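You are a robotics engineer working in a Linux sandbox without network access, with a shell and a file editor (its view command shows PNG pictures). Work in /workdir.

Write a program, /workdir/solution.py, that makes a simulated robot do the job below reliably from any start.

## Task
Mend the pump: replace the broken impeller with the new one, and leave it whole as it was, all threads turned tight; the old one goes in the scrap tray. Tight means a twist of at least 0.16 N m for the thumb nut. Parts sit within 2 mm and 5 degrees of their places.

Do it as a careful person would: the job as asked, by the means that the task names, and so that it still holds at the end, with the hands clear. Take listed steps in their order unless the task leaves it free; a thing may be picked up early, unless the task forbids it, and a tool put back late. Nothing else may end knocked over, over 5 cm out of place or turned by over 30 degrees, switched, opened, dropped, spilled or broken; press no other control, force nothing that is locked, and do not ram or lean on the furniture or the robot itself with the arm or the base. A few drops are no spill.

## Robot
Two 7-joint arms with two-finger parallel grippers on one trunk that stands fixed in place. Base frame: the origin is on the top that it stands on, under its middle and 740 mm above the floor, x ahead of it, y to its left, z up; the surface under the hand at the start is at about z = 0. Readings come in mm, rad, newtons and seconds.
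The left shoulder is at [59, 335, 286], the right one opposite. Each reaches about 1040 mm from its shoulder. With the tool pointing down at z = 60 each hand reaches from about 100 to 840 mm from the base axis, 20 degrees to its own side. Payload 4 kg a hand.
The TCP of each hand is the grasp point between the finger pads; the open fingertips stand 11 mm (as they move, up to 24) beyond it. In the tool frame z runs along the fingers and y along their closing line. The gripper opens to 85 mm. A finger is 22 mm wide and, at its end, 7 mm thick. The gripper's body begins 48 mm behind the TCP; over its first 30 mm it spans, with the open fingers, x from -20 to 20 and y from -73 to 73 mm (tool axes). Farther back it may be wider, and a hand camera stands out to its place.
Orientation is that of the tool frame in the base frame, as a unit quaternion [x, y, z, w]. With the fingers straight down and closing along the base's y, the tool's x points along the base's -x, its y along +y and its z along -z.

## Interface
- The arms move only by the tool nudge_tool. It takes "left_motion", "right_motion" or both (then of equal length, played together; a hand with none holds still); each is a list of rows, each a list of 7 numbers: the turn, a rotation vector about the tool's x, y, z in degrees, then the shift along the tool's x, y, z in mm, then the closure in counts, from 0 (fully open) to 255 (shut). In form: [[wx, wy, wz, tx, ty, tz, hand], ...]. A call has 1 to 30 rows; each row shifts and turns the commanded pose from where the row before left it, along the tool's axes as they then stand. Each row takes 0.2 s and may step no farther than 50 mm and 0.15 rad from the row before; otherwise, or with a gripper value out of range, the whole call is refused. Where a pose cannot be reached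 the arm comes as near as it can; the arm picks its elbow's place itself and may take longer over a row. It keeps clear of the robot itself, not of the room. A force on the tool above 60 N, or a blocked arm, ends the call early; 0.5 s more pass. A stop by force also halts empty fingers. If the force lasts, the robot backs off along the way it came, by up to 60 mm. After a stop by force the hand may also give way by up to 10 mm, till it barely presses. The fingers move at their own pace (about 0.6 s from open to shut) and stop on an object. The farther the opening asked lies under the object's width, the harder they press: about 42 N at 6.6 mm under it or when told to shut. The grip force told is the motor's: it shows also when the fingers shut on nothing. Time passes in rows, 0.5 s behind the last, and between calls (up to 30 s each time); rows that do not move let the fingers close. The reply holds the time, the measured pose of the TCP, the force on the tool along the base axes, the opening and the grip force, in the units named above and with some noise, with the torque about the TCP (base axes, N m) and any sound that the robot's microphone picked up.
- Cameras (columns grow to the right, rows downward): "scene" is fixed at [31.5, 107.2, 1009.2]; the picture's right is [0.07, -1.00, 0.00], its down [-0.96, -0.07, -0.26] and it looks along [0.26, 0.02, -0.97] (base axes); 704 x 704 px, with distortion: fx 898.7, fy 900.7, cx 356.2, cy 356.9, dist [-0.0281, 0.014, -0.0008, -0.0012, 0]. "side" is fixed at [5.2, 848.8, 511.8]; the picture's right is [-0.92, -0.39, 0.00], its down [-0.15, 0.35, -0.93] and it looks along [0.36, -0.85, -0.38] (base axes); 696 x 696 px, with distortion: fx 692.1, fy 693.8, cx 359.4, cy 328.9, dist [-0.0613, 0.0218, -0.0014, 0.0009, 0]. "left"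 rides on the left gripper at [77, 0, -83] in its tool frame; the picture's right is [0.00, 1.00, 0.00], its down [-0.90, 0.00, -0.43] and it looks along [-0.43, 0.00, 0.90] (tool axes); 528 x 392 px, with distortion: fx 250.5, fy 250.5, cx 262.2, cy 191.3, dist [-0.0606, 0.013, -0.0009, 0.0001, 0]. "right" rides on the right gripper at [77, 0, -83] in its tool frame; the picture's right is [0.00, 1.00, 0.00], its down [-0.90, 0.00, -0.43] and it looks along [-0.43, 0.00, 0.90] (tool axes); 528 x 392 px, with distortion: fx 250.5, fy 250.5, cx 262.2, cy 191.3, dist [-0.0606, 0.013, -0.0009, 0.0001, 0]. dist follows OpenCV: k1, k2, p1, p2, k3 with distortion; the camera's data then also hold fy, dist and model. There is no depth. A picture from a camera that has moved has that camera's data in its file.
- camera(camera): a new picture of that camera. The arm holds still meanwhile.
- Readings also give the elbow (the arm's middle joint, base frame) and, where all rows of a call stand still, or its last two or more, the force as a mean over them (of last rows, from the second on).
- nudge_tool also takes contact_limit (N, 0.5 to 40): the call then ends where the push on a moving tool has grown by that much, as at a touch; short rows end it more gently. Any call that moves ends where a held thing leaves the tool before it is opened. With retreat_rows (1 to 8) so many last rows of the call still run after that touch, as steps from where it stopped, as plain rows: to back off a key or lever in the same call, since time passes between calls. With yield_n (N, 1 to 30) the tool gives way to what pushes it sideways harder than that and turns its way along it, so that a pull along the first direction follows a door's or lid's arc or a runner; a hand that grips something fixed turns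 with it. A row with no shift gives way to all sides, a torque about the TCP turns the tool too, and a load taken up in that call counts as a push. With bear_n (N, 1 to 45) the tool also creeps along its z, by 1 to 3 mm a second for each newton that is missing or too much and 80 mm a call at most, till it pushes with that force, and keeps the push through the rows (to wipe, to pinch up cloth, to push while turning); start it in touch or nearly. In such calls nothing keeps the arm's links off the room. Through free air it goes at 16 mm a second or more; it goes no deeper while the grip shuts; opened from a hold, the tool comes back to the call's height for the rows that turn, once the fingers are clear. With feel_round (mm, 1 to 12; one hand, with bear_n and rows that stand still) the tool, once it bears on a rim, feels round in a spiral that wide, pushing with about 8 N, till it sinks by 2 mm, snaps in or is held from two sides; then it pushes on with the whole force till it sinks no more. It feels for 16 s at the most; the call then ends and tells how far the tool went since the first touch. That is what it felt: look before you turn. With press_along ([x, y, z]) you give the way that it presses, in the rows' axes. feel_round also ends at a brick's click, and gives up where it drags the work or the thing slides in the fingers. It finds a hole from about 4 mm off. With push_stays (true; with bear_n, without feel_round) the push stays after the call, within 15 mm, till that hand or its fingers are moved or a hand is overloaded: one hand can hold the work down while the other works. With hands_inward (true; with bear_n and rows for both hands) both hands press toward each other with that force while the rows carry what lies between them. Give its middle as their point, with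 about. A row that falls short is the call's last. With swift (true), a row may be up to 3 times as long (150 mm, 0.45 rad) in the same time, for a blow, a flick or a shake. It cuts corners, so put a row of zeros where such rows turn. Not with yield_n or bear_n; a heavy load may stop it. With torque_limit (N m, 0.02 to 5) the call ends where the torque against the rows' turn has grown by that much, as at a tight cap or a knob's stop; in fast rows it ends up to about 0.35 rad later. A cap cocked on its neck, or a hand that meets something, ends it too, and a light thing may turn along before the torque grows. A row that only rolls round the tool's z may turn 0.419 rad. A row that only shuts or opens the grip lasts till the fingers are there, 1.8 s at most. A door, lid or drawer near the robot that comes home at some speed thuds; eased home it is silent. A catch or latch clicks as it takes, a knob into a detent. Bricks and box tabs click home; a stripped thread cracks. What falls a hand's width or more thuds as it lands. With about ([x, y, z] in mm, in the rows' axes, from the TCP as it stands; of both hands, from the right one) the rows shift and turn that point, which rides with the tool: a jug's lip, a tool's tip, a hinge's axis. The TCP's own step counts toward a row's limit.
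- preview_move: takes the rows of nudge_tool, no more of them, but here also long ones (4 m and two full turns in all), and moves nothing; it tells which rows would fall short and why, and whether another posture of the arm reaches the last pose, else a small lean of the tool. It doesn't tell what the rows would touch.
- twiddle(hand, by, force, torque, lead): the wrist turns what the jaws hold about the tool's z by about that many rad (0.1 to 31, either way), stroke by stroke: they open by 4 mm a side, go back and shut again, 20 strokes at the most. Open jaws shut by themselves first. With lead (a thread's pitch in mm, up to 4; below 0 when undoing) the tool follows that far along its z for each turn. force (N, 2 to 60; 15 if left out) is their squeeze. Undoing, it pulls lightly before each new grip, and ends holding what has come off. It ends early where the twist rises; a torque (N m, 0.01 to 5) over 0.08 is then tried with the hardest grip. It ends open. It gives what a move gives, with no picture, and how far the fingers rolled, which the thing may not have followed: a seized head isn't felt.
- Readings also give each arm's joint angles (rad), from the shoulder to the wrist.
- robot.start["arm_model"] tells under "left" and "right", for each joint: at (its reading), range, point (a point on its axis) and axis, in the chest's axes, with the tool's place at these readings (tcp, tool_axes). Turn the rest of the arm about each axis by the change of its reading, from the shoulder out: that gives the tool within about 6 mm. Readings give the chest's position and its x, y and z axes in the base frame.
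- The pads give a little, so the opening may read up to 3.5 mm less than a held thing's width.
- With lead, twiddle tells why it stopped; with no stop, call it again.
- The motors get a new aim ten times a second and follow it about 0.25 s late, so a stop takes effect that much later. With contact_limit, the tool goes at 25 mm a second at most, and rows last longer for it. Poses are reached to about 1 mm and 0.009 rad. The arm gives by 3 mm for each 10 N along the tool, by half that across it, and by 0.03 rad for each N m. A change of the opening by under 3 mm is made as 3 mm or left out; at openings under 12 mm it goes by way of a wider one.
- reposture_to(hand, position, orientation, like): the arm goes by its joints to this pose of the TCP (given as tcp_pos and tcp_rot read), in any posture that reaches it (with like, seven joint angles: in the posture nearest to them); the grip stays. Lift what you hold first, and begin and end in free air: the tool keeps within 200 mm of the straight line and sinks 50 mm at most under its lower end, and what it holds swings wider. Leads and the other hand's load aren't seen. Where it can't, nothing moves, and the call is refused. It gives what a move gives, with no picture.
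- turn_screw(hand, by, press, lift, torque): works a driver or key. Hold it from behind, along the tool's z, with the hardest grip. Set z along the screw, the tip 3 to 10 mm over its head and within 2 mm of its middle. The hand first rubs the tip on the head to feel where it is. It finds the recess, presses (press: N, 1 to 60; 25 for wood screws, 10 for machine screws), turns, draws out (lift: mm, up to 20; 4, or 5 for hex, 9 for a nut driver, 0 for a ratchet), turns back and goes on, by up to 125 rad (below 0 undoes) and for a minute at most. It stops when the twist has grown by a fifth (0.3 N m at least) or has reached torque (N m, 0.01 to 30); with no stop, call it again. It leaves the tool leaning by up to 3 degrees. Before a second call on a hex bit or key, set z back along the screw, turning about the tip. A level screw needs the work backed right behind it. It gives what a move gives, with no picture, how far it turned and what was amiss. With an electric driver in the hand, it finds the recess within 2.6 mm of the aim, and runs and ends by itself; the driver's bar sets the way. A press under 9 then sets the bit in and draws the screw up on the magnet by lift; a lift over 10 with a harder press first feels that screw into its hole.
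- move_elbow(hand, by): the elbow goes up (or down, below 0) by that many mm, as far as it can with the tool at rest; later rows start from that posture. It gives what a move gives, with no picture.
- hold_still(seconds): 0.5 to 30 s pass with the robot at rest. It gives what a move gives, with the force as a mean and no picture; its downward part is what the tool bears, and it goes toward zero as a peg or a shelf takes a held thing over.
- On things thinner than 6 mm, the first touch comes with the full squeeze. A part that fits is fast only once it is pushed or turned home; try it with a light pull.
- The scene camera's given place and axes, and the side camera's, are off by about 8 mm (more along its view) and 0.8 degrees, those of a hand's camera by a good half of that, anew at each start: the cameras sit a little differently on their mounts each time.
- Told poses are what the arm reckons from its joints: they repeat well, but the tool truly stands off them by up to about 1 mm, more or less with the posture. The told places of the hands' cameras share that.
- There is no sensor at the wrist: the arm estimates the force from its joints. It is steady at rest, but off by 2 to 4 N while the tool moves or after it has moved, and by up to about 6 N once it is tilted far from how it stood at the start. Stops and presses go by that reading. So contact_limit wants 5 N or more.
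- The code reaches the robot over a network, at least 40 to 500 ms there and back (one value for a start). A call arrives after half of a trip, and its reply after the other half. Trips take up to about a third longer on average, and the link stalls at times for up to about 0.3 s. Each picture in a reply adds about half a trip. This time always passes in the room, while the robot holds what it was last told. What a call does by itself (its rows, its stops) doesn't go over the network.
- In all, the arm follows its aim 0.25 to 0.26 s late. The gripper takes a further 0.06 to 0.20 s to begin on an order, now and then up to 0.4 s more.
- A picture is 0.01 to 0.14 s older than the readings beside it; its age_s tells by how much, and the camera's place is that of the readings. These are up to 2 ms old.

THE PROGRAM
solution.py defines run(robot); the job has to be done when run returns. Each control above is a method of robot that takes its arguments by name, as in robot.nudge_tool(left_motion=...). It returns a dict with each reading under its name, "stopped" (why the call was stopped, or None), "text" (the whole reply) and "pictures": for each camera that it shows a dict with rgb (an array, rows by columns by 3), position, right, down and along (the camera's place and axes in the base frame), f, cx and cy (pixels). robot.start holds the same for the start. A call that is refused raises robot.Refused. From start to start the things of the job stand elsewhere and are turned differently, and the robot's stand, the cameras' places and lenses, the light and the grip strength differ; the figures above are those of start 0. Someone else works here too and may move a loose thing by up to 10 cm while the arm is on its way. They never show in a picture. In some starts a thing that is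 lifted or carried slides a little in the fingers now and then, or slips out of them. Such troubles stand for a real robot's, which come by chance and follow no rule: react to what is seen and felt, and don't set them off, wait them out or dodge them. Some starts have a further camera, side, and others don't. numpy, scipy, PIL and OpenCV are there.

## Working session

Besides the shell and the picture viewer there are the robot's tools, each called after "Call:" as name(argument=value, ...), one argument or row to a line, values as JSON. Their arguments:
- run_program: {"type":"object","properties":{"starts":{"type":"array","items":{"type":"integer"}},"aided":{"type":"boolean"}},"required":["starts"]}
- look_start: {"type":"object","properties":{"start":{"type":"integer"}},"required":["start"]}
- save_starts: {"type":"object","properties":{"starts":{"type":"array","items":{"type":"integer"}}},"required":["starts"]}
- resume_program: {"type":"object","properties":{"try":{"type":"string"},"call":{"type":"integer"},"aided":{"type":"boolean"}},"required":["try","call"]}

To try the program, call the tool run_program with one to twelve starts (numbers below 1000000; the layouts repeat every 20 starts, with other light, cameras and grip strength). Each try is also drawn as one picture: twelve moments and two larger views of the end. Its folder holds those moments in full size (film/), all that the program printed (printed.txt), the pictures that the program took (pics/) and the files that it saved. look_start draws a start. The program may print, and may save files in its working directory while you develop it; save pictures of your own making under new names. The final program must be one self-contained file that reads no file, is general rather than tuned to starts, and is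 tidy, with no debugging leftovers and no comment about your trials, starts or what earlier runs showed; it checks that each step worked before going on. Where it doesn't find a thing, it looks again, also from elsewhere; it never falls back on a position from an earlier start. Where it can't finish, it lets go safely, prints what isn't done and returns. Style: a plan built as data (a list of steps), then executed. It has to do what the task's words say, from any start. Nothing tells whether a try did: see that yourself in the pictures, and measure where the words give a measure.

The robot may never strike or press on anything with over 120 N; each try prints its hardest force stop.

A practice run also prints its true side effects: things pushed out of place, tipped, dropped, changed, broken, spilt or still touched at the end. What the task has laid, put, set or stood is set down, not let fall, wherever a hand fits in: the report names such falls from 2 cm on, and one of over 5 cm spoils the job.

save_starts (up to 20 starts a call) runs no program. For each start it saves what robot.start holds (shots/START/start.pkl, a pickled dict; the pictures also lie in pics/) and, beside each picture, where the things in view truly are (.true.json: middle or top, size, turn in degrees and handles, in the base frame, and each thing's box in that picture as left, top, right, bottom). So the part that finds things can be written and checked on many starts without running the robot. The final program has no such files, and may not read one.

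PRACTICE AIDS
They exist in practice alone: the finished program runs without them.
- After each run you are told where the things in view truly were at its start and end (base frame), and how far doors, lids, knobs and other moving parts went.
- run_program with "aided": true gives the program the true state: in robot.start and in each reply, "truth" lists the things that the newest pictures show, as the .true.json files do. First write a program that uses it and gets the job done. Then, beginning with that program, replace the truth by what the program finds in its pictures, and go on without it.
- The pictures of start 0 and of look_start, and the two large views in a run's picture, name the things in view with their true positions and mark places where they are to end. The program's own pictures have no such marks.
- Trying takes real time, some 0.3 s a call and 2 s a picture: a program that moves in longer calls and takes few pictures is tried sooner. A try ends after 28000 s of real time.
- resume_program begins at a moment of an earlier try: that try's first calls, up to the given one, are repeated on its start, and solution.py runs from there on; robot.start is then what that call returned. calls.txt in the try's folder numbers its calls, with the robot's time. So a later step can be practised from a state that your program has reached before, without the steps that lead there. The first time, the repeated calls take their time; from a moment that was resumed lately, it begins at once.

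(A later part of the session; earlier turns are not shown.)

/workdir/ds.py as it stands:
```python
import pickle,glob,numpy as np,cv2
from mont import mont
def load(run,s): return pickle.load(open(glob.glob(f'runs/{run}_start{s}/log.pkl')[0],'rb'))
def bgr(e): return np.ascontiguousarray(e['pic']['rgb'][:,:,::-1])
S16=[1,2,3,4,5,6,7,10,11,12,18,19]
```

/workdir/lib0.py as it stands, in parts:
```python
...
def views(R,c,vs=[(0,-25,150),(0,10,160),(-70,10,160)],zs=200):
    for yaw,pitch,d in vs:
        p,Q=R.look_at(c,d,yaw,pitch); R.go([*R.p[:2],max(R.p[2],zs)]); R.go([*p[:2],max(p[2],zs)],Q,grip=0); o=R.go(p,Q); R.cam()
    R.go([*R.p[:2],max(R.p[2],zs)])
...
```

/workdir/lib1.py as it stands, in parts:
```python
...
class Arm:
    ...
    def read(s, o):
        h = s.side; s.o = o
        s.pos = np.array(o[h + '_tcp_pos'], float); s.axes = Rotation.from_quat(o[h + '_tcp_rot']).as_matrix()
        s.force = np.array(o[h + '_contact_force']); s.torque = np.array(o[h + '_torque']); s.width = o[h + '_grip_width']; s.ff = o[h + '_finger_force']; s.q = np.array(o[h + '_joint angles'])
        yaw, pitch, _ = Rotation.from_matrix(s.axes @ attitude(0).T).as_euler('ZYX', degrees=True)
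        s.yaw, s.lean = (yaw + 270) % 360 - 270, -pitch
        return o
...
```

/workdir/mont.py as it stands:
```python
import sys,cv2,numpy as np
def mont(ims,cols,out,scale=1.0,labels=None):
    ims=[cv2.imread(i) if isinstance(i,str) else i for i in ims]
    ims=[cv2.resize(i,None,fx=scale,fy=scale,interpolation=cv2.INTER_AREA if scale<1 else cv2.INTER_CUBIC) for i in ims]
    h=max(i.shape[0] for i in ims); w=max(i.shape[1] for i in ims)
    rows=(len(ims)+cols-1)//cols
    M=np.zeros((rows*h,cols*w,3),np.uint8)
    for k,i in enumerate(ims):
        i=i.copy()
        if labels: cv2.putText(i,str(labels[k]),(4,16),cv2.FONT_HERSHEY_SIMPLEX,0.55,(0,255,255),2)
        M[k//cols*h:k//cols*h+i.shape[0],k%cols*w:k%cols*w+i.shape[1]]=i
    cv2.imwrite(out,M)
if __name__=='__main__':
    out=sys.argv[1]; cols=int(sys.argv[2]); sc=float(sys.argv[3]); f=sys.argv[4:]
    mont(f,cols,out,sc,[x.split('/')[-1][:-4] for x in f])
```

```bash
mkdir -p /workdir/src; cd /workdir; cat > src/a_head.py <<'E'
"""Mend the pump: strip it, scrap the broken impeller, fit the new one, rebuild and tighten it.

The right arm does the work. Things are found and measured by fitting their outlines to the
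pictures of its hand camera. Lengths are in mm and angles in degrees unless said otherwise.
"""
from dataclasses import dataclass, field

import cv2
import numpy as np
from scipy import ndimage
from scipy.optimize import least_squares
from scipy.spatial.transform import Rotation


class Trouble(Exception):
    """A step did not work."""


# ---------------------------------------------------------------- geometry

def rot(axis, degrees):
    return Rotation.from_euler(axis, degrees, degrees=True).as_matrix()


def wrap(angle, period=360.0):
    return (angle + period / 2) % period - period / 2


def ramp(value, low, high):
    return np.clip((value - low) / (high - low), 0.0, 1.0)


class Pose:
    """A position and a set of axes."""

    def __init__(self, pos=(0, 0, 0), axes=None, yaw=0.0):
        self.pos = np.array(pos, float)
        self.axes = rot('z', yaw) if axes is None else np.array(axes, float)

    def __call__(self, points):
        return np.asarray(points, float) @ self.axes.T + self.pos

    def __mul__(self, other):
        return Pose(self(other.pos), self.axes @ other.axes)

    def inverse(self):
        return Pose(-self.axes.T @ self.pos, self.axes.T)

    def nudged(self, shift=(0, 0, 0), turn=(0, 0, 0)):
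        """Shifted along, and turned about, the outer frame's axes."""
        turned = Rotation.from_rotvec(turn, degrees=True).as_matrix() @ self.axes
        return Pose(self.pos + shift, turned)

    @property
    def xy(self):
        return self.pos[:2]

    @property
    def yaw(self):
        return np.degrees(np.arctan2(self.axes[1, 0], self.axes[0, 0]))


def circle(radius, z, at=(0, 0), count=36):
    angles = np.linspace(0, 2 * np.pi, count, endpoint=False)
    return np.c_[at[0] + radius * np.cos(angles), at[1] + radius * np.sin(angles), np.full(count, z)]


def cylinder(radius, low, high, at=(0, 0)):
    return np.r_[circle(radius, low, at), circle(radius, high, at)]


def prism(corners, low, high):
    return np.array([[x, y, z] for z in (low, high) for x, y in corners], float)


def box(xs, ys, zs):
    return prism([(x, y) for x in xs for y in ys], *zs)


def around(points, angles):
    return [points @ rot('z', angle).T for angle in angles]


E
cat > src/b_shapes.py <<'E'
# ---------------------------------------------------------------- what things look like

@dataclass
class Shape:
    colour: str
    pieces: list                                 # convex solids, as their corners
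    holes: list = field(default_factory=list)    # rims of dark holes, as (x, y, z, radius)
    covers: list = field(default_factory=list)   # solids that hide part of the outline
    period: float = 0.0                          # turn after which it looks the same; 0 if round


STUD_ANGLES = (60, 180, 300)
STUDS = [rot('z', angle) @ [51.5, 0, 0] for angle in STUD_ANGLES]
SPOUT = cylinder(11, 30, 70) @ rot('y', 90).T + [0, 0, 20]
EAR = prism([(30, -14), (57, -8), (61, -4), (61, 4), (57, 8), (30, 14)], 0, 3)

NUT = Shape('yellow', [cylinder(11.8, 6, 21), cylinder(7, 0, 6)], [(0, 0, 21, 3.2)])
CAP = Shape('red', [cylinder(8, 0, 13)])
TRAP = Shape('green', [cylinder(29, 0, 39)], [(0, 0, 39, 13.5)])
HOUSING = Shape('white', [cylinder(37.5, 0, 43), cylinder(16.5, 43, 61), SPOUT],
                [(0, 0, 61, 13.5)], period=360)
RING = Shape('white', [cylinder(37.5, 0, 3), cylinder(20.5, 3, 15)] + around(EAR, STUD_ANGLES),
             [(0, 0, 15, 17.5)] + [(x, y, 1.5, 3.8) for x, y, _ in STUDS], period=120)
VANES = around(box((-23, 23), (-1.2, 1.2), (0, 16)), (0, 60, 120))
NEW_IMPELLER = Shape('blue', [cylinder(23, 0, 2.5)] + VANES, [(0, 0, 16, 3.2)], period=60)
OLD_IMPELLER = Shape('tan', [cylinder(23, 0, 2.5), cylinder(7, 0, 16)], [(0, 0, 16, 3.2)])
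TRAY = Shape('yellow', [np.concatenate([cylinder(10, 0, 22, (x, y))
                                        for x in (-32.5, 32.5) for y in (-37.5, 37.5)])], period=180)
BOARD = Shape('wood', [box((-85, 85), (-70, 70), (0, 18))], period=180,
              covers=[cylinder(42, 18, 112), SPOUT + [0, 0, 66], box((-32, 32), (-62, -20), (18, 55))]
              + [cylinder(13, 60, 140, stud) for stud in STUDS])
THREE_NUTS = Shape('yellow', [cylinder(11.8, 119, 134, stud) for stud in STUDS],
                   [(x, y, 134, 3.2) for x, y, _ in STUDS], period=120)


def fingertip(opening):
    """How far the fingertips stand beyond the TCP at this opening."""
    return 10.8 + 0.925 * (np.sqrt(57.15 ** 2 - (37.6 - (85 - opening) / 2) ** 2) - 43.04)


def finger_solids(opening):
    """The fingers and their links as convex solids in the tool frame."""
    tip, half = fingertip(opening), opening / 2
    pad = box((-11, 11), (half, half + 8), (tip - 38, tip))
    knuckle = np.r_[box((-14, 14), (half + 6, half + 17), (tip - 19, tip - 19)),
                    box((-14, 14), (half + 3, half + 34), (tip - 56, tip - 50))]
    link = np.r_[box((-19, 19), (half + 10, half + 40), (tip - 60, tip - 45)),
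                 box((-19, 19), (8, 66), (-75, -75))]
    palm = box((-30, 30), (-45, 45), (-75, -52))
    return [solid * [1, side, 1] for solid in (pad, knuckle, link) for side in (1, -1)] + [palm]


E
cat > src/c_view.py <<'E'
# ---------------------------------------------------------------- pictures

def mat_colour(rgb, hint=None):
    """The mat's colour in this picture: its commonest tint, near the hinted one if given."""
    pixels = rgb[::3, ::3].reshape(-1, 3)
    logs = np.log(pixels)
    tints = logs[:, [0, 2]] - logs[:, [1]]
    if hint is None:
        greenish = tints.sum(axis=1) < -0.1
        tint = np.median(tints[greenish], axis=0)
    else:
        tint = np.log(hint[[0, 2]] / hint[1])
    for radius in (0.07, 0.05, 0.04):
        near = (np.linalg.norm(tints - tint, axis=1) < radius) & (pixels[:, 1] > 55)
        if near.mean() < 0.03:
            return hint
        tint = tints[near].mean(axis=0)
    return np.median(pixels[near], axis=0)


class View:
    """A picture with its camera, and its colours measured against the mat's."""

    def __init__(self, picture, mount=None, mat_hint=None, hiding=()):
        axes = np.array([picture['right'], picture['down'], picture['along']], float).T
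        self.told = Pose(picture['position'], axes)
        self.mount = mount or Pose()
        self.focal = np.array([picture['f'], picture.get('fy', picture['f'])], float)
        self.centre = np.array([picture['cx'], picture['cy']], float)
        self.dist = np.array(picture.get('dist', np.zeros(5)), float)
        rgb = cv2.GaussianBlur(np.asarray(picture['rgb'], np.float32), (0, 0), 0.7) + 4
        self.mat = mat_colour(rgb, mat_hint)
        self.rgb = rgb / self.mat.astype(np.float32)
        self.size = rgb.shape[:2]
        self.hidden = self.paint(hiding, grow=2)
        self.maps = {}

    @property
    def camera(self):
        return self.told * self.mount

    def project(self, points, camera=None):
        local = (camera or self.camera).inverse()(points)
        flat = np.clip(local[..., :2] / np.maximum(local[..., 2:], 1.0), -3, 3)
        k1, k2, p1, p2, k3 = self.dist
        x, y = flat[..., 0], flat[..., 1]
        r2 = np.minimum(x * x + y * y, 2.5)
        gain = 1 + r2 * (k1 + r2 * (k2 + r2 * k3))
        bent = np.stack([x * gain + 2 * p1 * x * y + p2 * (r2 + 2 * x * x),
                         y * gain + 2 * p2 * x * y + p1 * (r2 + 2 * y * y)], axis=-1)
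        return bent * self.focal + self.centre

    def on_level(self, pixel, z):
        """Where a pixel's ray meets the level z."""
        bent = (np.reshape(pixel, (1, 1, 2)) - self.centre) / self.focal
        flat = cv2.undistortPoints(bent, np.eye(3), self.dist).ravel()
        camera = self.camera
        ray = camera.axes @ [*flat, 1.0]
        return camera.pos + ray * (z - camera.pos[2]) / min(ray[2], -1e-3)

    def paint(self, solids, grow=0):
        """A mask of the pixels that these convex solids cover."""
        mask = np.zeros(self.size, np.uint8)
        for solid in solids:
            hull = cv2.convexHull(np.round(self.project(solid) * 16).astype(np.int32))
            cv2.fillConvexPoly(mask, hull, 1, shift=4)
        return cv2.dilate(mask, np.ones((2 * grow + 1,) * 2, np.uint8)) > 0

    def shows(self, pixels, margin=3):
        """Which of these pixels lie in the picture and clear of the fingers."""
        limits = np.array(self.size[::-1]) - 1
        inside = ((pixels >= margin) & (pixels <= limits - margin)).all(axis=-1)
        return inside & ~self.at(self.hidden, pixels)

    def at(self, image, pixels):
        nearest = np.clip(np.round(pixels).astype(int), 0, np.array(self.size[::-1]) - 1)
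        return image[nearest[..., 1], nearest[..., 0]]

    def share(self, colour):
        """How much each pixel, from 0 to 1, is of this colour."""
        if colour not in self.maps:
            logs = np.log(self.rgb)
            if colour == 'mat':
                logs = cv2.GaussianBlur(logs, (0, 0), 1.2)
            red, blue = logs[..., 0] - logs[..., 1], logs[..., 2] - logs[..., 1]
            self.maps[colour] = COLOURS[colour](red, blue, logs.mean(axis=2)).astype(np.float32)
        return self.maps[colour]


# Colours by log(red / green), log(blue / green) and log(brightness), all relative to the mat.
COLOURS = {
    'wood': lambda r, b, v: (ramp(r, .14, .24) * ramp(r, .58, .48)
                             * ramp(b, -.08, -.16) * ramp(b, -.65, -.5)),
    'tan': lambda r, b, v: ramp(r, .12, .22) * ramp(b, -.2, -.35) * ramp(b, -.9, -.7),
    'yellow': lambda r, b, v: ramp(b, -.3, -.55) * ramp(r, -.05, .05) * ramp(r, .7, .6),
    'blue': lambda r, b, v: ramp(b - r, .25, .55) * ramp(r, -.05, -.2) * ramp(b, .03, .12),
    'green': lambda r, b, v: ramp(-r - b, .2, .45) * ramp(r, -.05, -.15) * ramp(b, -.05, -.15),
    'red': lambda r, b, v: ramp(r, .4, .7) * ramp(b, -.4, -.25),
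    'white': lambda r, b, v: (np.maximum(ramp(v, .15, .3), ramp(r + b, .05, .11) * ramp(v, -.35, -.15))
                              * ramp(np.hypot(r - .1, b - .03), .26, .18)),
    'mat': lambda r, b, v: (ramp(np.abs(r + b + .01), .085, .065) * ramp(np.abs(r - b - .05), .21, .17)
                            * ramp(v, -.7, -.55) * ramp(v, .6, .5)),
}


E
cat > src/d_fit.py <<'E'
# ---------------------------------------------------------------- fitting shapes to pictures

def outline(shape, pose, view):
    """Visible points of the shape's outline and holes: (own points, outward normals, on a hole?)."""
    points, normals, on_hole = [], [], []
    solids = [pose(piece) for piece in shape.pieces]
    for index, piece in enumerate(shape.pieces):
        pixels = view.project(solids[index])
        corners = cv2.convexHull(pixels.astype(np.float32), returnPoints=False).ravel()
        corners = np.r_[corners, corners[0]]
        run = np.r_[0, np.cumsum(np.linalg.norm(np.diff(pixels[corners], axis=0), axis=1))]
        marks = np.arange(0.7, min(run[-1], 4000), 2.0)
        own, ahead = (np.stack([np.interp(marks + step, run, piece[corners, axis]) for axis in range(3)], 1)
                      for step in (0, 0.2))
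        here = view.project(pose(own))
        along = view.project(pose(ahead)) - here
        normal = along[:, ::-1] * [1, -1] / (np.linalg.norm(along, axis=1, keepdims=True) + 1e-9)
        normal *= np.sign(((here - pixels.mean(axis=0)) * normal).sum(axis=1, keepdims=True))
        others = view.paint(solids[:index] + solids[index + 1:] + [pose(cover) for cover in shape.covers])
        keep = ~view.at(others, here + 1.5 * normal) & ~view.at(others, here + 3 * normal)
        points.append(own[keep])
        normals.append(normal[keep])
        on_hole.append(np.zeros(keep.sum(), bool))
    for x, y, z, radius in shape.holes:
        own = circle(radius, z, (x, y), 18 if radius < 6 else 48)
        here = view.project(pose(own))
        along = np.roll(here, -1, axis=0) - np.roll(here, 1, axis=0)
        normal = along[:, ::-1] * [1, -1] / (np.linalg.norm(along, axis=1, keepdims=True) + 1e-9)
        points.append(own)
        normals.append(normal * np.sign(((here.mean(axis=0) - here) * normal).sum(axis=1, keepdims=True)))
        on_hole.append(np.ones(len(own), bool))
    points, normals, on_hole = (np.concatenate(part) for part in (points, normals, on_hole))
    here = view.project(pose(points))
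    keep = view.shows(here - 2 * normals) & view.shows(here + 2 * normals)
    return points[keep], normals[keep], on_hole[keep]


def find_edges(shape, pose, view, reach):
    """For each outline point, the edge of the shape's colour within reach pixels across it."""
    points, normals, on_hole = outline(shape, pose, view)
    if not len(points):
        return points, normals, normals, on_hole, on_hole
    here = view.project(pose(points))
    steps = np.arange(-reach - 2.5, reach + 2.6, 0.5)
    grid = (here[:, None] + steps[None, :, None] * normals[:, None]).astype(np.float32)
    rgb, share = (cv2.remap(image, grid[..., 0], grid[..., 1], cv2.INTER_LINEAR, None, cv2.BORDER_REPLICATE)
                  for image in (view.rgb, view.share(shape.colour)))
    slope = np.linalg.norm(rgb[:, 2:] - rgb[:, :-2], axis=2)[:, 3:-3]
    light = rgb.sum(axis=2)
    leaves = share[:, :-8] - share[:, 8:]
    darkens = ramp(light[:, 1:-7] / light[:, 7:-1], 1.05, 1.5)
    score = np.sqrt(slope) * np.where(on_hole[:, None], darkens, leaves)
    peak = (slope[:, 1:-1] >= slope[:, :-2]) & (slope[:, 1:-1] > slope[:, 2:])
    offsets = steps[5:-5]
    score = score[:, 1:-1] * peak * np.exp(-0.5 * (offsets / (reach + 1.0)) ** 2)
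    rows, best = np.arange(len(points)), score.argmax(axis=1)
    before, top, after = (slope[rows, best + shift] for shift in range(3))
    offset = offsets[best] + 0.25 * np.clip((after - before) / (2 * top - before - after + 1e-9), -1, 1)
    return points, normals, here + offset[:, None] * normals, on_hole, score[rows, best] > 0.06


@dataclass
class Fit:
    pose: Pose
    support: float      # share of the visible outline that lies on an edge
    count: int          # how many points do


def fit(shapes, pose, views, give, reaches=(5, 3, 2, 2), mount_give=None):
    """Fit shapes that share one pose to the views.

    give: how far each of x, y, z and the turns about them may stray (0 holds it). With
    mount_give the camera's place on its mount is fitted too, and left in the views.
    """
    give = np.r_[give, np.zeros(6) if mount_give is None else mount_give, 0.5, 0.5]
    free = give > 0
    values, mount = np.zeros(14), views[0].mount

    def unpack(chosen):
        values[free] = chosen
        return pose.nudged(values[:3], values[3:6]), mount.nudged(values[6:9], values[9:12])

    def misses(chosen, matches):
        new_pose, new_mount = unpack(chosen)
        result = []
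        for view, (points, normals, edges, on_hole, found) in matches:
            pixels = view.project(new_pose(points[found]), view.told * new_mount)
            swell = np.where(on_hole[found], values[13], values[12])
            result.append(((pixels - edges[found]) * normals[found]).sum(axis=1) + swell)
        return np.concatenate(result)

    best = values[free]
    for reach in reaches:
        current = unpack(best)[0]
        matches = [(view, find_edges(shape, current, view, reach)) for view in views for shape in shapes]
        total = sum(len(match[0]) for _, match in matches)
        if total < 8:
            return Fit(current, 0.0, 0)
        best = least_squares(lambda x: np.r_[misses(x, matches), 0.5 * x / give[free]], best,
                             loss='cauchy', f_scale=0.25 * reach, max_nfev=15).x
        if mount_give is not None:
            for view in views:
                view.mount = unpack(best)[1]
    count = int((np.abs(misses(best, matches)) < 1.0).sum())
    return Fit(unpack(best)[0], count / total, count)


def match_outline(shape, pose, view, window, turns):
    """Slide the shape's silhouette over the picture, at each of the turns: (score, best pose)."""
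    votes = np.where(view.hidden, 0, 2 * view.share(shape.colour) - 1).astype(np.float32)
    anchor = pose(shape.pieces[0].mean(axis=0))
    best = -1.0, pose
    for turn in turns:
        turned = pose.nudged(turn=(0, 0, turn))
        body = view.paint([turned(piece) for piece in shape.pieces])
        if body.sum() < 12:
            continue
        band = int(np.clip(np.sqrt(body.sum()) / 8, 2, 7))
        brush = cv2.getStructuringElement(cv2.MORPH_ELLIPSE, (2 * band + 1,) * 2)
        clear = ~view.paint([turned(cover) for cover in shape.covers])
        inner = body & (cv2.erode(body.astype(np.uint8), brush) == 0) & clear
        outer = ~body & (cv2.dilate(body.astype(np.uint8), brush) > 0) & clear
        stencil = (inner / max(inner.sum(), 1) - outer / max(outer.sum(), 1)).astype(np.float32) / 2
        left, top, wide, high = cv2.boundingRect((inner | outer).astype(np.uint8))
        if not wide:
            continue
        area = np.pad(votes, window)[top:top + high + 2 * window, left:left + wide + 2 * window]
        scores = cv2.matchTemplate(area, stencil[top:top + high, left:left + wide], cv2.TM_CCORR)
        _, score, _, shift = cv2.minMaxLoc(scores)
        if score > best[0]:
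            moved = view.on_level(view.project(anchor) + shift - window, anchor[2])
            best = score, turned.nudged(moved - anchor)
    return best


def vane_yaw(pose, view):
    """An impeller's yaw, from the bright top edges of its vanes."""
    yaws = np.arange(0, 360, 1.5)
    tops = np.stack([circle(radius, 16, count=len(yaws)) for radius in range(10, 22, 2)]) + pose.pos
    pixels = view.project(tops).astype(np.float32)
    light = cv2.remap(view.rgb, pixels[..., 0], pixels[..., 1], cv2.INTER_LINEAR).sum(axis=(0, 2))
    ridge = light - np.maximum(np.roll(light, 7), np.roll(light, -7))
    folded = ndimage.gaussian_filter1d(ridge.reshape(6, -1).sum(axis=0), 1.5, mode='wrap')
    return yaws[folded.argmax()]


UPRIGHT = (30, 30, 0, 0, 0, 0)


def settle_on(shape, pose, view, window):
    """The shape, upright at the pose's height, within window pixels of that pose; or None."""
    turns = [0]
    if shape.period:
        turns = wrap(np.arange(0, shape.period, 6), shape.period)
    score, pose = match_outline(shape, pose, view, window, turns)
    if score < 0.3:
        return None
    if shape is NEW_IMPELLER:
        pose = fit([shape], pose, [view], UPRIGHT, (4, 2)).pose
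        return fit([shape], Pose(pose.pos, yaw=vane_yaw(pose, view)), [view], UPRIGHT, (2, 2))
    return fit([shape], pose, [view], (*UPRIGHT[:5], 20 if shape.period else 0))


def search(shape, view, z, allowed):
    """All places in a view where the shape seems to stand at height z, best first."""
    piece = shape.pieces[0]
    middle = piece.mean(axis=0)[2] + z
    radius = np.linalg.norm(piece[:, :2], axis=1).max()
    scale = radius * view.focal[0] / (view.camera.pos[2] - middle)
    share = np.where(view.hidden, 0, view.share(shape.colour)).astype(np.float32)
    blob = cv2.GaussianBlur(share, (0, 0), 0.6 * scale) - cv2.GaussianBlur(share, (0, 0), 1.2 * scale)
    peaks = np.argwhere((blob == ndimage.maximum_filter(blob, int(scale) + 3)) & (blob > 0.04))
    places = [view.on_level(peak[::-1].astype(float), middle) for peak in
              sorted(peaks, key=lambda peak: -blob[tuple(peak)])]
    fits = [settle_on(shape, Pose([*place[:2], z]), view, int(0.6 * scale) + 3)
            for place in [place for place in places if allowed(place[:2])][:8]]
    return sorted((found for found in fits if found), key=lambda found: -found.support)


E
cat > vis.py <<'E'
import glob
exec(''.join(open(f).read() for f in sorted(glob.glob('/workdir/src/[a-d]_*.py'))))
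from ds import *
np.set_printoptions(precision=2,suppress=True,linewidth=200)
def mkview(e,mount=None,hint=None):
    tool=Pose(e['pos'],e['axes'])
    return View(e['pic'],mount,hint,[tool(s) for s in finger_solids(e['width'])] if e['tag']!='scene' else ())
def truth(e,name): return [t for t in e['truth'] if t['name']==name and 'centre' in t]
def draw(e,view,items,z=1,crop=None):
    im=cv2.resize(bgr(e),None,fx=z,fy=z,interpolation=cv2.INTER_CUBIC)
    for shape,pose in items:
        p,n,ed,h,f=find_edges(shape,pose,view,2)
        if not len(p): continue
        uv=view.project(pose(p))
        for u,q,ok in zip(uv,ed,f):
            good=ok and np.linalg.norm(u-q)<1
            cv2.circle(im,tuple(np.round((u+.5)*z-.5).astype(int)),0 if z<3 else 1,(0,255,0) if good else (0,0,255),-1)
            if ok and not good: cv2.circle(im,tuple(np.round((q+.5)*z-.5).astype(int)),0 if z<3 else 1,(255,0,255),-1)
    if crop is not None:
        c=view.project(crop[0]); r=crop[1]; x,y=(int(max(0,v-r)*z) for v in c); im=im[y:y+int(2*r*z),x:x+int(2*r*z)]
    return im
E
python - <<'E'
from vis import *
import time
ims=[]
for s in S16:
    L=load('016',s); V=[e for e in L if e['tag']=='survey']; hint=mkview(V[2]).mat
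    zone=lambda p: 0<p[0]<460 and abs(p[1])<330
    for name,shape in (('pump motor',BOARD),('scrap tray',TRAY),('new impeller',NEW_IMPELLER)):
        out=[]; t0=time.time()
        T=[t for e in V for t in truth(e,name)][0]
        for e in V:
            v=mkview(e,None,hint); F=search(shape,v,0,zone)
            out.append(' '.join(f"[{f.support:.2f} {f.count} d={np.linalg.norm(f.pose.xy-T['centre'][:2]):.0f} y={wrap(f.pose.yaw-T['yaw'],shape.period):.0f}]" for f in F[:2]))
        print(s,name[:6],' | '.join(out),f'{time.time()-t0:.1f}s')
    if s in (2,12,1):
        for e in V[1:]:
            v=mkview(e,None,hint); im=bgr(e); im[v.hidden]=im[v.hidden]//2+np.uint8([0,0,90]); ims.append(im); ims.append(cv2.cvtColor(np.uint8(v.share('mat')*255),cv2.COLOR_GRAY2BGR))
mont(ims,4,'v/a.png',0.8)
E
```

```text
1 pump m [0.90 127 d=10 y=-1] | [0.81 114 d=13 y=-1] | [0.95 145 d=9 y=-0] 0.5s
1 scrap  [1.00 67 d=14 y=-1] | [0.89 50 d=16 y=-1] | [0.94 106 d=11 y=-0] 0.9s
1 new im [0.96 70 d=12 y=-0] | [0.98 64 d=15 y=-0] | [0.96 74 d=11 y=-0] 0.2s
2 pump m [0.67 93 d=8 y=0] | [0.82 130 d=9 y=0] | [0.97 144 d=7 y=0] 0.5s
2 scrap  [0.76 82 d=10 y=1] | [0.69 72 d=7 y=1] | [0.97 107 d=7 y=0] 0.8s
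2 new im [0.95 79 d=9 y=1] | [0.95 79 d=8 y=1] | [1.00 72 d=8 y=1] 0.2s
3 pump m [0.99 155 d=9 y=-0] | [0.98 122 d=9 y=-0] | [1.00 155 d=8 y=-0] 0.5s
3 scrap  [0.92 104 d=10 y=-0] | [0.77 87 d=7 y=-0] | [1.00 107 d=8 y=-0] 0.9s
3 new im [0.99 66 d=7 y=0] | [0.95 75 d=8 y=0] |  0.1s
4 pump m [0.60 86 d=5 y=-1] | [0.99 121 d=8 y=-1] | [0.91 148 d=7 y=-1] 0.5s
4 scrap  [0.90 102 d=6 y=-1] | [0.75 86 d=5 y=-0] | [0.72 78 d=7 y=-0] 0.8s
4 new im [0.99 67 d=7 y=-0] | [0.94 76 d=7 y=-0] |  0.2s
5 pump m [0.65 91 d=9 y=-0] | [0.30 38 d=11 y=-0] | [0.22 35 d=3 y=-0] 0.5s
5 scrap  [0.95 106 d=15 y=-0] | [0.77 86 d=3 y=-0] | [0.73 79 d=8 y=-0] 0.8s
5 new im [0.94 79 d=13 y=2] | [0.99 66 d=2 y=0] [0.17 14 d=287 y=10] |  0.2s
6 pump m [0.95 118 d=8 y=1] | [0.87 122 d=6 y=0] | [0.93 149 d=7 y=0] 0.5s
6 scrap  [0.90 98 d=7 y=-1] | [1.00 107 d=7 y=-0] | [0.96 100 d=7 y=-0] 1.0s
6 new im [1.00 70 d=7 y=0] | [0.95 79 d=8 y=0] | [0.94 64 d=7 y=0] 0.2s
7 pump m [0.70 99 d=4 y=1] | [0.64 85 d=12 y=2] | [0.96 154 d=7 y=1] 0.6s
7 scrap  [0.77 84 d=9 y=2] [0.33 19 d=259 y=11] | [0.80 86 d=9 y=1] | [0.98 102 d=12 y=1] 1.0s
7 new im [0.94 67 d=6 y=-0] | [0.92 77 d=11 y=-0] | [0.97 71 d=11 y=-0] 0.2s
10 pump m [0.94 144 d=10 y=0] | [0.81 101 d=11 y=0] | [0.99 164 d=10 y=0] 0.5s
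10 scrap  [0.80 90 d=13 y=0] | [0.97 108 d=9 y=-0] | [0.88 94 d=10 y=0] 0.9s
10 new im [0.99 81 d=10 y=-1] | [0.93 80 d=8 y=-1] | [0.93 68 d=8 y=1] 0.2s
11 pump m [0.98 155 d=4 y=0] | [0.99 140 d=9 y=0] | [0.91 111 d=8 y=-0] 0.8s
11 scrap  [0.96 90 d=7 y=-0] | [0.77 77 d=10 y=1] | [1.00 111 d=6 y=0] 0.8s
11 new im [0.97 69 d=7 y=1] | [0.96 86 d=9 y=1] [0.32 26 d=211 y=-26] | [0.96 76 d=6 y=1] 0.3s
12 pump m [1.00 149 d=9 y=1] | [0.90 129 d=4 y=1] | [0.89 125 d=3 y=1] 0.6s
12 scrap  [0.92 105 d=11 y=0] | [0.59 67 d=4 y=-1] | [0.67 73 d=5 y=1] 1.1s
12 new im [0.91 73 d=9 y=0] | [0.98 79 d=6 y=0] | [0.99 68 d=5 y=2] 0.2s
18 pump m [1.00 146 d=13 y=0] | [0.81 109 d=13 y=1] | [0.99 148 d=10 y=1] 0.6s
18 scrap  [0.96 107 d=14 y=-0] | [0.97 109 d=11 y=1] | [0.97 104 d=12 y=1] 1.1s
18 new im [0.92 73 d=15 y=0] | [1.00 67 d=11 y=0] | [0.86 24 d=14 y=-2] 0.2s
19 pump m [1.00 151 d=1 y=-0] | [0.93 118 d=4 y=-1] | [0.99 158 d=2 y=-0] 0.6s
19 scrap  [0.86 96 d=3 y=-0] | [0.98 109 d=1 y=-0] | [0.99 106 d=2 y=-0] 0.9s
19 new im [0.97 69 d=3 y=0] | [0.96 71 d=2 y=0] | [0.93 68 d=3 y=0] 0.2s
```

View /workdir/v/a.png

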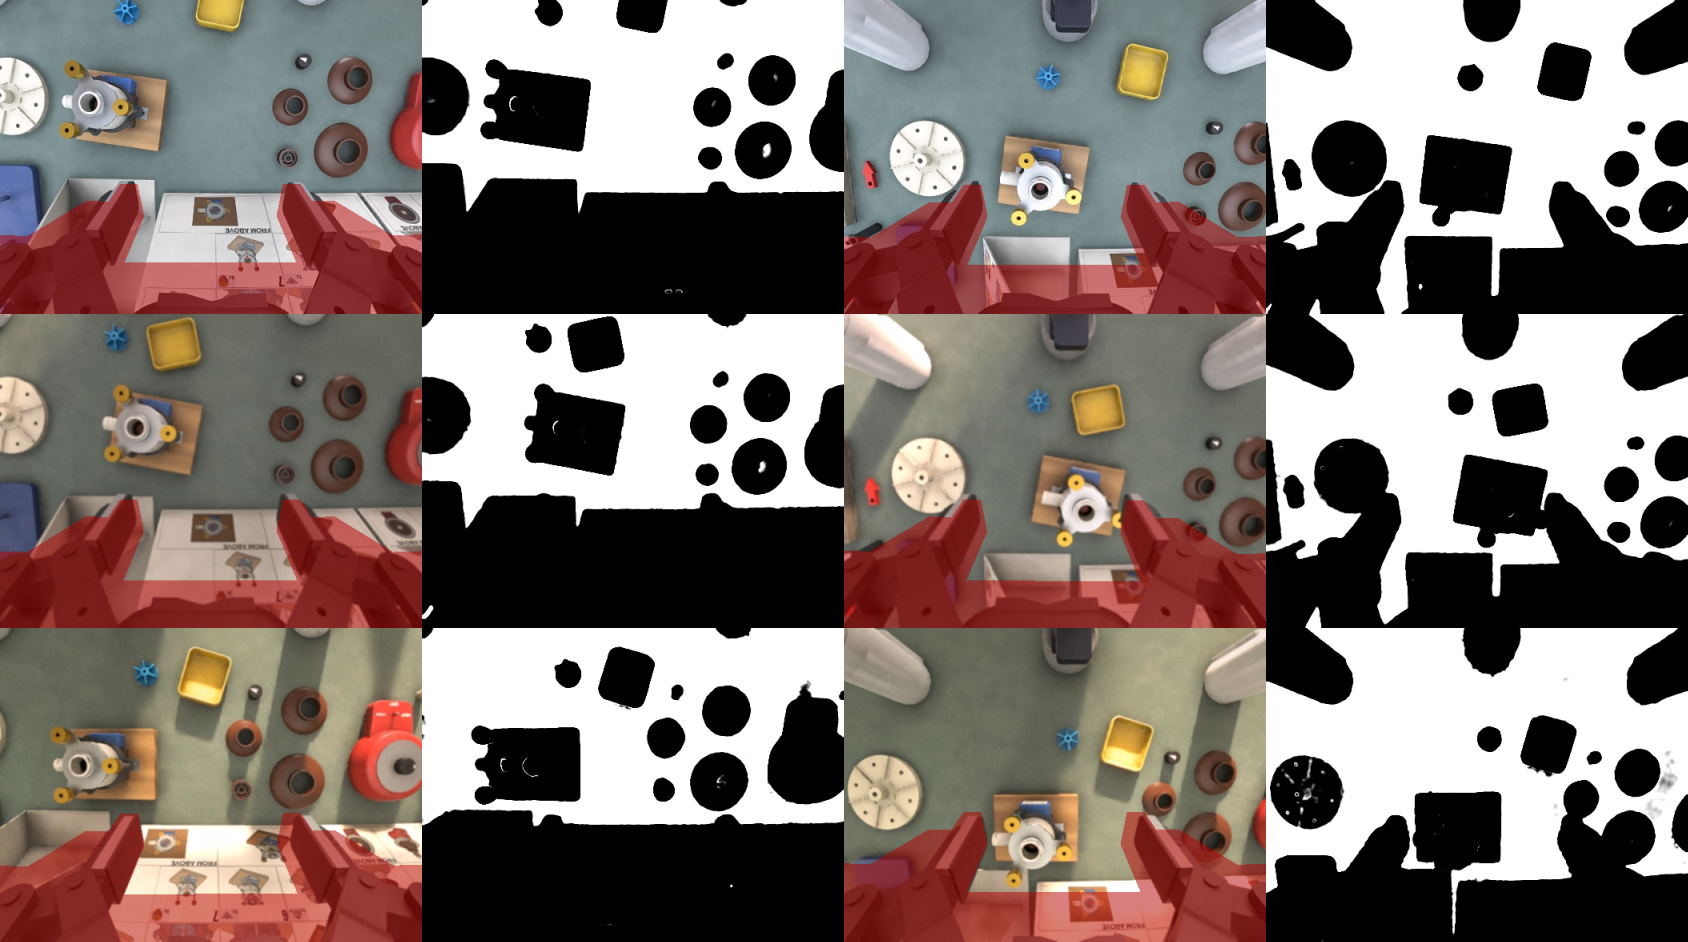

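```bash
cd /workdir; cat >> vis.py <<'E'
def calibrate(L,tag='calib',show=False):
    V=[e for e in L if e['tag']=='survey']; hint=mkview(V[2]).mat
    C=[e for e in L if e['tag']==tag]; T=truth(C[0],'pump motor')[0]
    pose=Pose([T['centre'][0]+6,T['centre'][1]-5,0],yaw=T['yaw']+1.5)
    views=[mkview(e,None,hint) for e in C]
    G=(30,30,0,0,0,10); M=(8,8,8,1,1,1)
    f=fit([BOARD],pose,views,G,(16,10,6),M)
    f=fit([BOARD,THREE_NUTS],f.pose,views,G,(12,8,5,3,2,2),M)
    return f,views,C,T,hint
E
python - <<'E'
from vis import *
import time
ims=[]; cal={}
for s in S16:
    L=load('016',s); t0=time.time(); f,views,C,T,hint=calibrate(L); m=views[0].mount; cal[s]=(m.pos,m.axes,hint)
    print(s,f"{f.support:.2f} {f.count}",'err',f.pose.xy-T['centre'][:2],f"{f.pose.yaw-T['yaw']:.2f}",'mount',m.pos,Rotation.from_matrix(m.axes).as_rotvec(degrees=True),f'{time.time()-t0:.1f}s')
    a=[fit([BOARD],f.pose,[v],(30,30,0,0,0,10)) for v in views]; b=[fit([THREE_NUTS],f.pose,[v],(30,30,0,0,0,10)) for v in views]
    print('    board',*[f"{g.pose.xy-f.pose.xy}{g.pose.yaw-f.pose.yaw:.2f}/{g.support:.2f}" for g in a]); print('    nuts ',*[f"{g.pose.xy-f.pose.xy}{g.pose.yaw-f.pose.yaw:.2f}/{g.support:.2f}" for g in b])
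    if s in(1,2,12):
        for e in C[:2]:
            v=mkview(e,m,hint); im=draw(e,v,[(BOARD,f.pose),(THREE_NUTS,f.pose)],2); h=cv2.resize(v.hidden.astype(np.uint8),None,fx=2,fy=2)>0; im[h]=im[h]//4*3+np.uint8([0,0,50]); ims.append(im[:700,130:930])
pickle.dump(cal,open('cal016.pkl','wb'))
mont(ims[:4],2,'v/a.png',1)
E
```

```text
1 0.74 1232 err [-0.62 -0.27] 0.16 mount [-0.27  3.13  2.81] [-0.85 -0.01 -0.8 ] 0.7s
    board [ 1.13 -1.3 ]0.03/0.99 [-0.5  -1.29]0.01/0.99 [-1.36 -0.43]-0.06/1.00 [-1.41  0.7 ]0.06/0.99
    nuts  [ 0.29 -0.2 ]0.01/0.88 [-0.07  0.01]0.02/0.86 [0.19 0.07]-0.08/0.91 [-0.22 -0.06]0.09/0.89
2 0.68 1120 err [-0.11 -0.98] 0.92 mount [ 1.91  4.8  -0.55] [-0.32  0.2  -0.48] 0.6s
    board [ 1.28 -0.82]0.03/0.99 [-0.   -1.47]-0.00/1.00 [-1.53 -0.95]0.02/0.98 [-1.72  0.56]0.03/0.99
    nuts  [ 0.43 -0.19]0.02/0.89 [ 0.13 -0.03]0.10/0.82 [-0.08 -0.16]-0.06/0.84 [-0.05 -0.08]0.10/0.78
3 0.71 1182 err [0.29 0.13] -11.04 mount [15.48  4.09 -0.62] [-0.8  -4.89  9.87] 0.6s
    board [1.34 0.14]-0.00/0.99 [ 0.49 -1.24]-0.01/1.00 [-1.41 -1.33]-0.05/0.99 [-1.71 -0.14]0.03/0.96
    nuts  [0.31 0.05]-0.14/0.88 [ 0.02 -0.26]0.06/0.90 [-0.19 -0.1 ]-0.09/0.86 [ 0.09 -0.13]-0.03/0.84
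4 0.77 1232 err [-0.01 -0.04] 8.29 mount [-8.35 -3.02 -2.64] [-0.62  4.04 -7.99] 0.5s
    board [1.54 0.26]-0.05/1.00 [ 0.77 -1.36]-0.02/0.99 [-0.85 -1.17]0.07/0.98 [-1.96 -0.28]0.08/0.97
    nuts  [0.38 0.01]-0.00/0.88 [ 0.16 -0.11]-0.09/0.85 [-0.19 -0.07]-0.00/0.87 [-0.09 -0.12]0.05/0.90
5 0.71 1195 err [-0.52 -0.92] -0.22 mount [-1.05 -3.92 15.11] [-0.17  0.02 -0.21] 0.5s
    board [ 1.31 -0.75]0.00/1.00 [ 0.42 -2.11]0.04/0.97 [-1.11 -0.98]-0.06/0.99 [-1.71  0.58]0.02/0.99
    nuts  [-0.02 -0.04]-0.04/0.89 [ 0.12 -0.16]-0.07/0.82 [0.1  0.05]-0.04/0.86 [-0.17  0.14]0.05/0.86
6 0.78 1247 err [-0.61 -0.05] 19.48 mount [-32.24   4.76   0.6 ] [ -0.15   8.24 -17.16] 0.6s
    board [1.23 0.59]0.00/1.00 [ 1.01 -1.41]-0.00/0.98 [-0.65 -1.38]-0.01/0.99 [-1.72 -0.62]-0.01/0.98
    nuts  [0.38 0.2 ]-0.12/0.92 [ 0.1  -0.09]-0.01/0.84 [-0.11 -0.13]-0.10/0.87 [ 0.14 -0.14]-0.13/0.90
7 0.73 1225 err [ 0.65 -0.28] 2.19 mount [ 2.48 -6.39  8.25] [ 0.18  0.06 -1.31] 0.6s
    board [ 1.55 -0.53]-0.01/0.99 [ 0.36 -1.27]-0.11/0.99 [-1.04 -1.  ]-0.02/0.99 [-1.5   0.34]0.07/0.95
    nuts  [ 0.05 -0.05]-0.04/0.84 [ 0.04 -0.08]0.02/0.84 [-0.05 -0.18]-0.04/0.82 [-0.24  0.03]0.09/0.83
10 0.77 1259 err [-0.32 -0.06] 0.06 mount [ 4.96  2.33 -5.1 ] [-0.36  0.52  0.28] 0.6s
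    board [ 1.27 -0.1 ]0.01/0.99 [ 0.16 -0.83]-0.06/1.00 [-1.02 -0.57]-0.03/0.99 [-1.18  0.51]0.06/1.00
    nuts  [ 0.24 -0.  ]-0.04/0.89 [ 0.14 -0.3 ]0.05/0.92 [-0.21 -0.16]0.02/0.89 [-0.21 -0.02]0.02/0.83
11 0.73 1200 err [-0.2  -0.38] 0.98 mount [ 1.34 -3.27 -0.58] [-0.7   0.4  -0.45] 0.5s
    board [ 1.3  -0.64]-0.05/0.99 [ 0.03 -1.38]-0.09/0.99 [-1.53 -1.35]-0.01/1.00 [-1.9   0.69]-0.01/0.98
    nuts  [ 0.09 -0.03]-0.12/0.87 [ 0.2  -0.15]0.05/0.87 [ 0.12 -0.32]-0.08/0.87 [0.14 0.22]0.02/0.84
12 0.71 1180 err [-0.76 -0.06] 0.57 mount [-4.66  0.88  4.9 ] [-0.39  0.26  0.15] 0.5s
    board [1.38 0.36]0.04/0.99 [ 0.42 -1.02]-0.02/0.98 [-1.34 -1.45]-0.01/0.99 [-2.14 -0.4 ]0.09/0.98
    nuts  [ 0.35 -0.04]-0.07/0.82 [-0.04 -0.09]0.06/0.90 [-0.01 -0.04]-0.12/0.85 [ 0.17 -0.14]-0.06/0.89
18 0.77 1246 err [ 0.09 -0.1 ] 8.33 mount [-8.24  2.03 -3.75] [-1.18  3.73 -6.91] 0.5s
    board [ 1.04 -0.09]0.04/0.99 [-0.07 -1.46]-0.02/0.99 [-1.09 -0.97]-0.08/0.99 [-1.41  0.23]0.05/1.00
    nuts  [0.25 0.11]0.02/0.89 [ 0.19 -0.36]0.01/0.93 [-0.01 -0.09]0.00/0.88 [-0.24  0.17]0.02/0.87
19 0.73 1186 err [-0.12  0.04] -1.72 mount [ 4.63 -0.69 -1.53] [-0.04 -0.99  1.15] 0.6s
    board [ 1.43 -1.15]-0.07/0.99 [-0.38 -1.03]-0.05/1.00 [-1.28 -0.68]-0.04/0.99 [-1.34  0.56]0.06/0.97
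    nuts  [ 0.33 -0.2 ]-0.09/0.82 [-0.06 -0.05]0.02/0.86 [-0.12 -0.25]-0.01/0.86 [-0.14 -0.15]0.03/0.90
```

View /workdir/v/a.png

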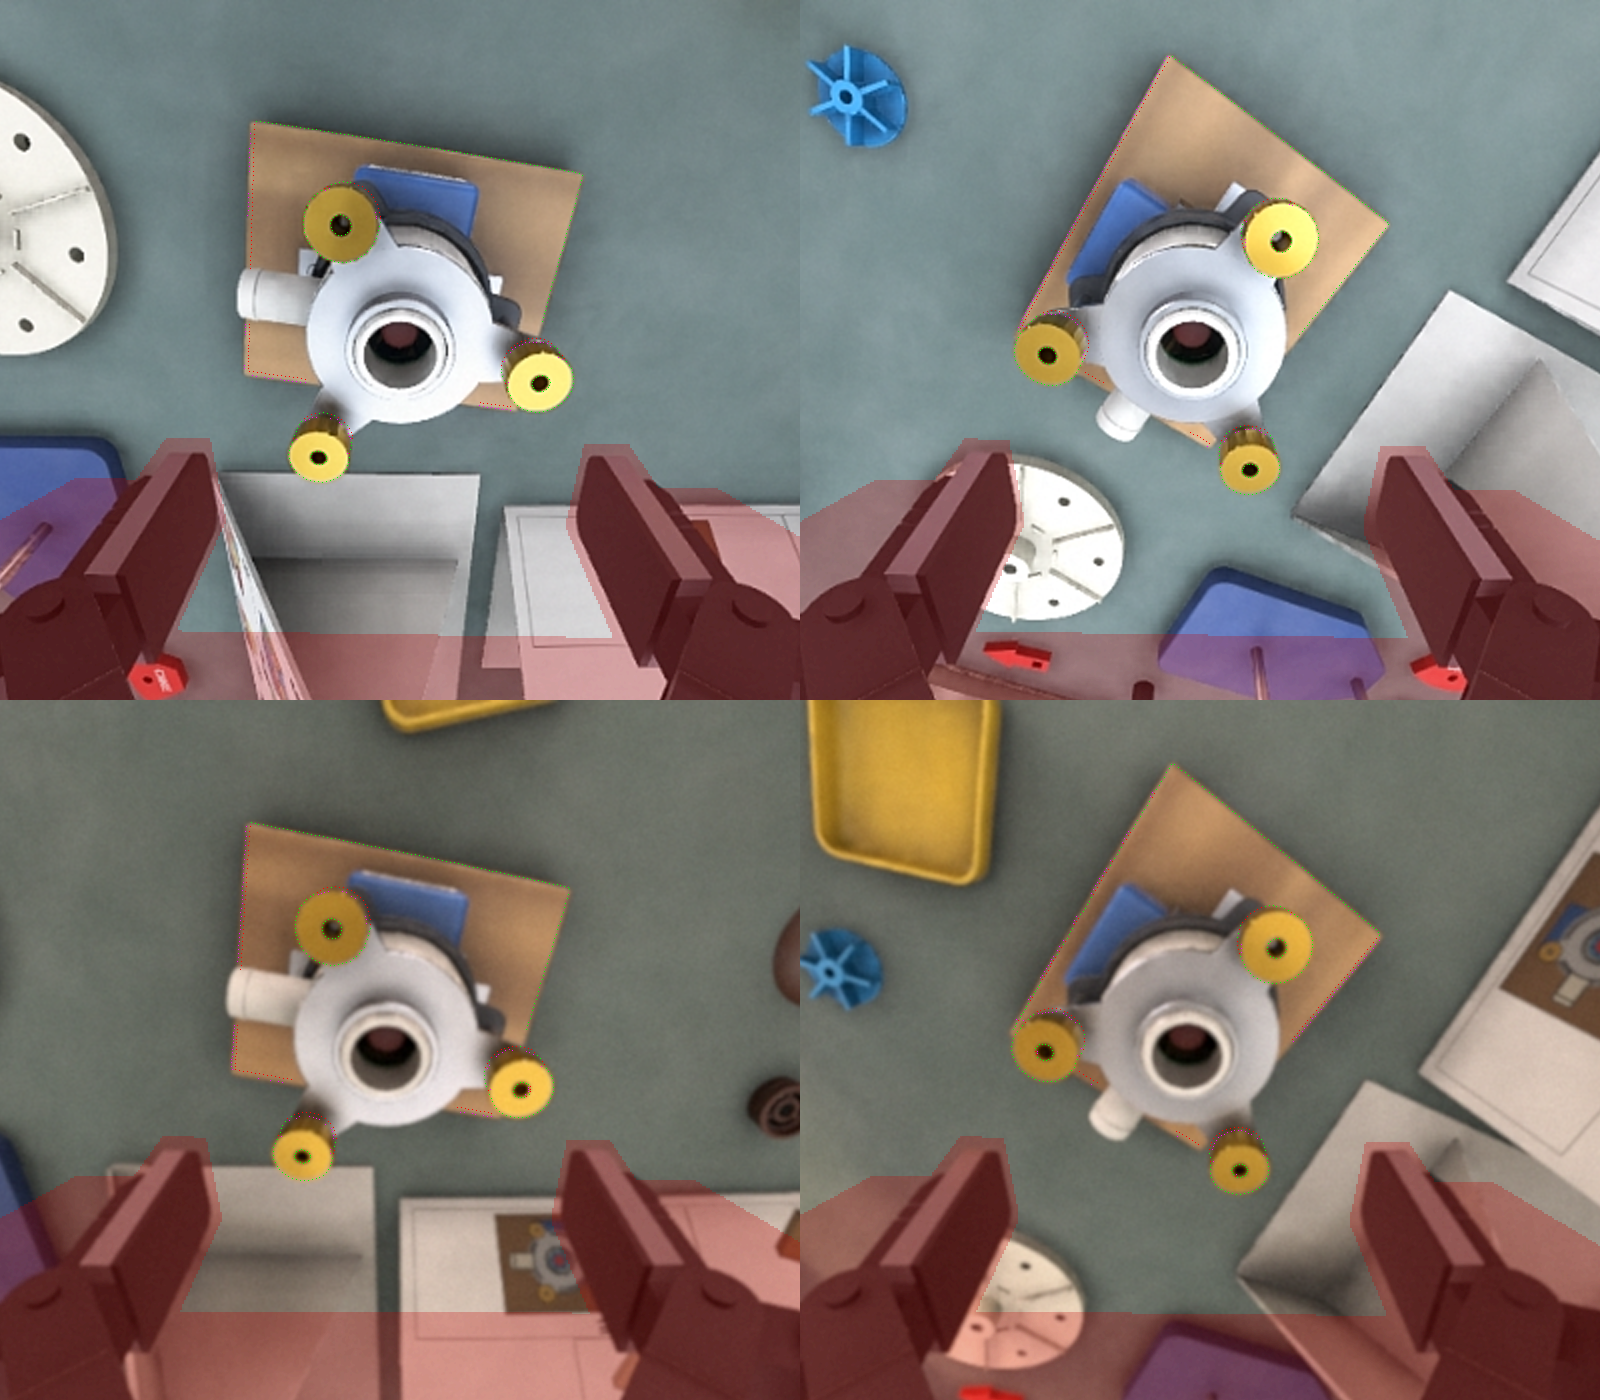

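```bash
cd /workdir; cat > glob1.py <<'E'
from vis import *
from scipy.sparse import lil_matrix
data=[]
for si,s in enumerate(S16):
    L=load('016',s); V=[e for e in L if e['tag']=='survey']; hint=mkview(V[2]).mat
    C=[e for e in L if e['tag'] in('calib','survey')]; T=truth(C[3],'pump motor')[0]
    pose=Pose([*T['centre'][:2],0],yaw=T['yaw']); ms=[]
    for e in C:
        v=mkview(e,None,hint); sc,p=match_outline(BOARD,pose,v,25,[0])
        f=fit([BOARD],p,[v],(30,30,20,0,0,5),(8,5,3,2)); 
        if f.support>0.8: ms.append((v,0,find_edges(BOARD,f.pose,v,2)))
        if e['tag']=='calib':
            sc,p=match_outline(THREE_NUTS,pose,v,25,[0]); f=fit([THREE_NUTS],p,[v],(30,30,20,3,3,5),(5,3,2,2))
            pts,n,ed,h,fo=find_edges(THREE_NUTS,f.pose,v,2); ms.append((v,1,(pts,n,ed,h,fo&(pts[:,2]>133.9))))
    data.append((pose,ms))
def res(x,detail=False):
    g=x[:8]; out=[]
    for i,(pose,ms) in enumerate(data):
        q=x[8+11*i:8+11*i+11]; P=pose.nudged((q[0],q[1],0),(0,0,q[2])); M=Pose().nudged(q[3:6],q[6:9])
        for v,k,(p,n,ed,h,fo) in ms:
            p=p[fo].copy()
            if k==0: p=p*[1+g[0]/85,1+g[1]/70,1+g[2]/18]+[g[3],g[4],0]; sw=q[9]
            else:
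                S=np.array(STUDS); c=S[np.argmin(np.linalg.norm(p[:,None,:2]-S[None,:,:2],axis=2),1)]
                d=p-c; d[:,2]=0; p=p+c*g[5]/51.5+[0,0,g[6]]+d*np.where(h[fo],0,g[7]/11.8)[:,None]; sw=np.where(h[fo],q[10],q[9])
            out.append(((v.project(P(p),v.told*M)-ed[fo])*n[fo]).sum(1)+sw)
        out.append(np.r_[q[:2]/0.7,q[2]/0.3,q[3:6]/4,q[6:9]/0.4,q[9]/0.3]*0.5)
    out.append([g[6]*3])
    return out if detail else np.concatenate(out)
x0=np.zeros(8+11*len(data)); r=res(x0,True); J=lil_matrix((sum(map(len,r)),len(x0))); a=0;j=0
for i,(pose,ms) in enumerate(data):
    n=sum(len(r[j+k]) for k in range(len(ms)+1)); j+=len(ms)+1; J[a:a+n,:8]=1; J[a:a+n,8+11*i:19+11*i]=1; a+=n
J[-1,6]=1
x=least_squares(res,x0,jac_sparsity=J,x_scale='jac',max_nfev=40).x
o=least_squares(res,x,jac_sparsity=J,x_scale='jac',loss='cauchy',f_scale=0.4,max_nfev=60); x=o.x
print('dhalfx dhalfy dz ox oy dstud dznut drnut',x[:8]); print(x[8:].reshape(-1,11)); print('median abs',np.median(np.abs(res(x))))
E
time python glob1.py
```

```text
dhalfx dhalfy dz ox oy dstud dznut drnut [-1.09 -0.85  4.79  0.18 -0.23 -0.9  -0.91 -0.39]
[[-0.56 -0.34 -0.01 -1.19  3.48  5.99 -0.66  0.26 -0.49  0.11  0.09]
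 [-0.09 -1.03  0.44  1.81  5.41  2.48 -0.05  0.19  0.03  0.24  0.53]
 [ 0.19  0.11 -0.13  1.95  3.32  1.67 -0.55 -0.34 -0.03  0.26  0.31]
 [ 0.09 -0.12 -0.51  4.18 -2.42  0.54 -0.3   0.18 -0.09  0.2   0.37]
 [-0.5  -1.04 -0.53 -1.22 -2.91 18.28  0.19  0.07  0.1   0.16  0.22]
 [-0.39 -0.09  0.25 -6.43 -0.3   0.93  0.19 -0.07  0.17  0.13  0.15]
 [ 0.73 -0.32  1.    3.76 -5.74 11.54  0.45 -0.36 -0.2   0.15  0.25]
 [-0.27  0.04 -0.22  5.08  2.07 -1.91 -0.32  0.46  0.55  0.09  0.07]
 [-0.17 -0.4  -0.14  2.06 -2.28  2.81 -0.35  0.14  0.62  0.17  0.38]
 [-0.77 -0.09  0.73 -4.4   1.78  8.04 -0.04  0.2  -0.05  0.2   0.42]
 [ 0.05 -0.04 -0.02  2.58  1.72 -0.61 -1.07  0.18  0.64 -0.01  0.35]
 [-0.05 -0.04 -0.04  1.61 -0.56  1.67  0.1  -0.05 -0.26  0.06  0.22]]
median abs 0.1599540476592956
real	0m23.204s
user	0m30.810s
sys	0m0.368s
```

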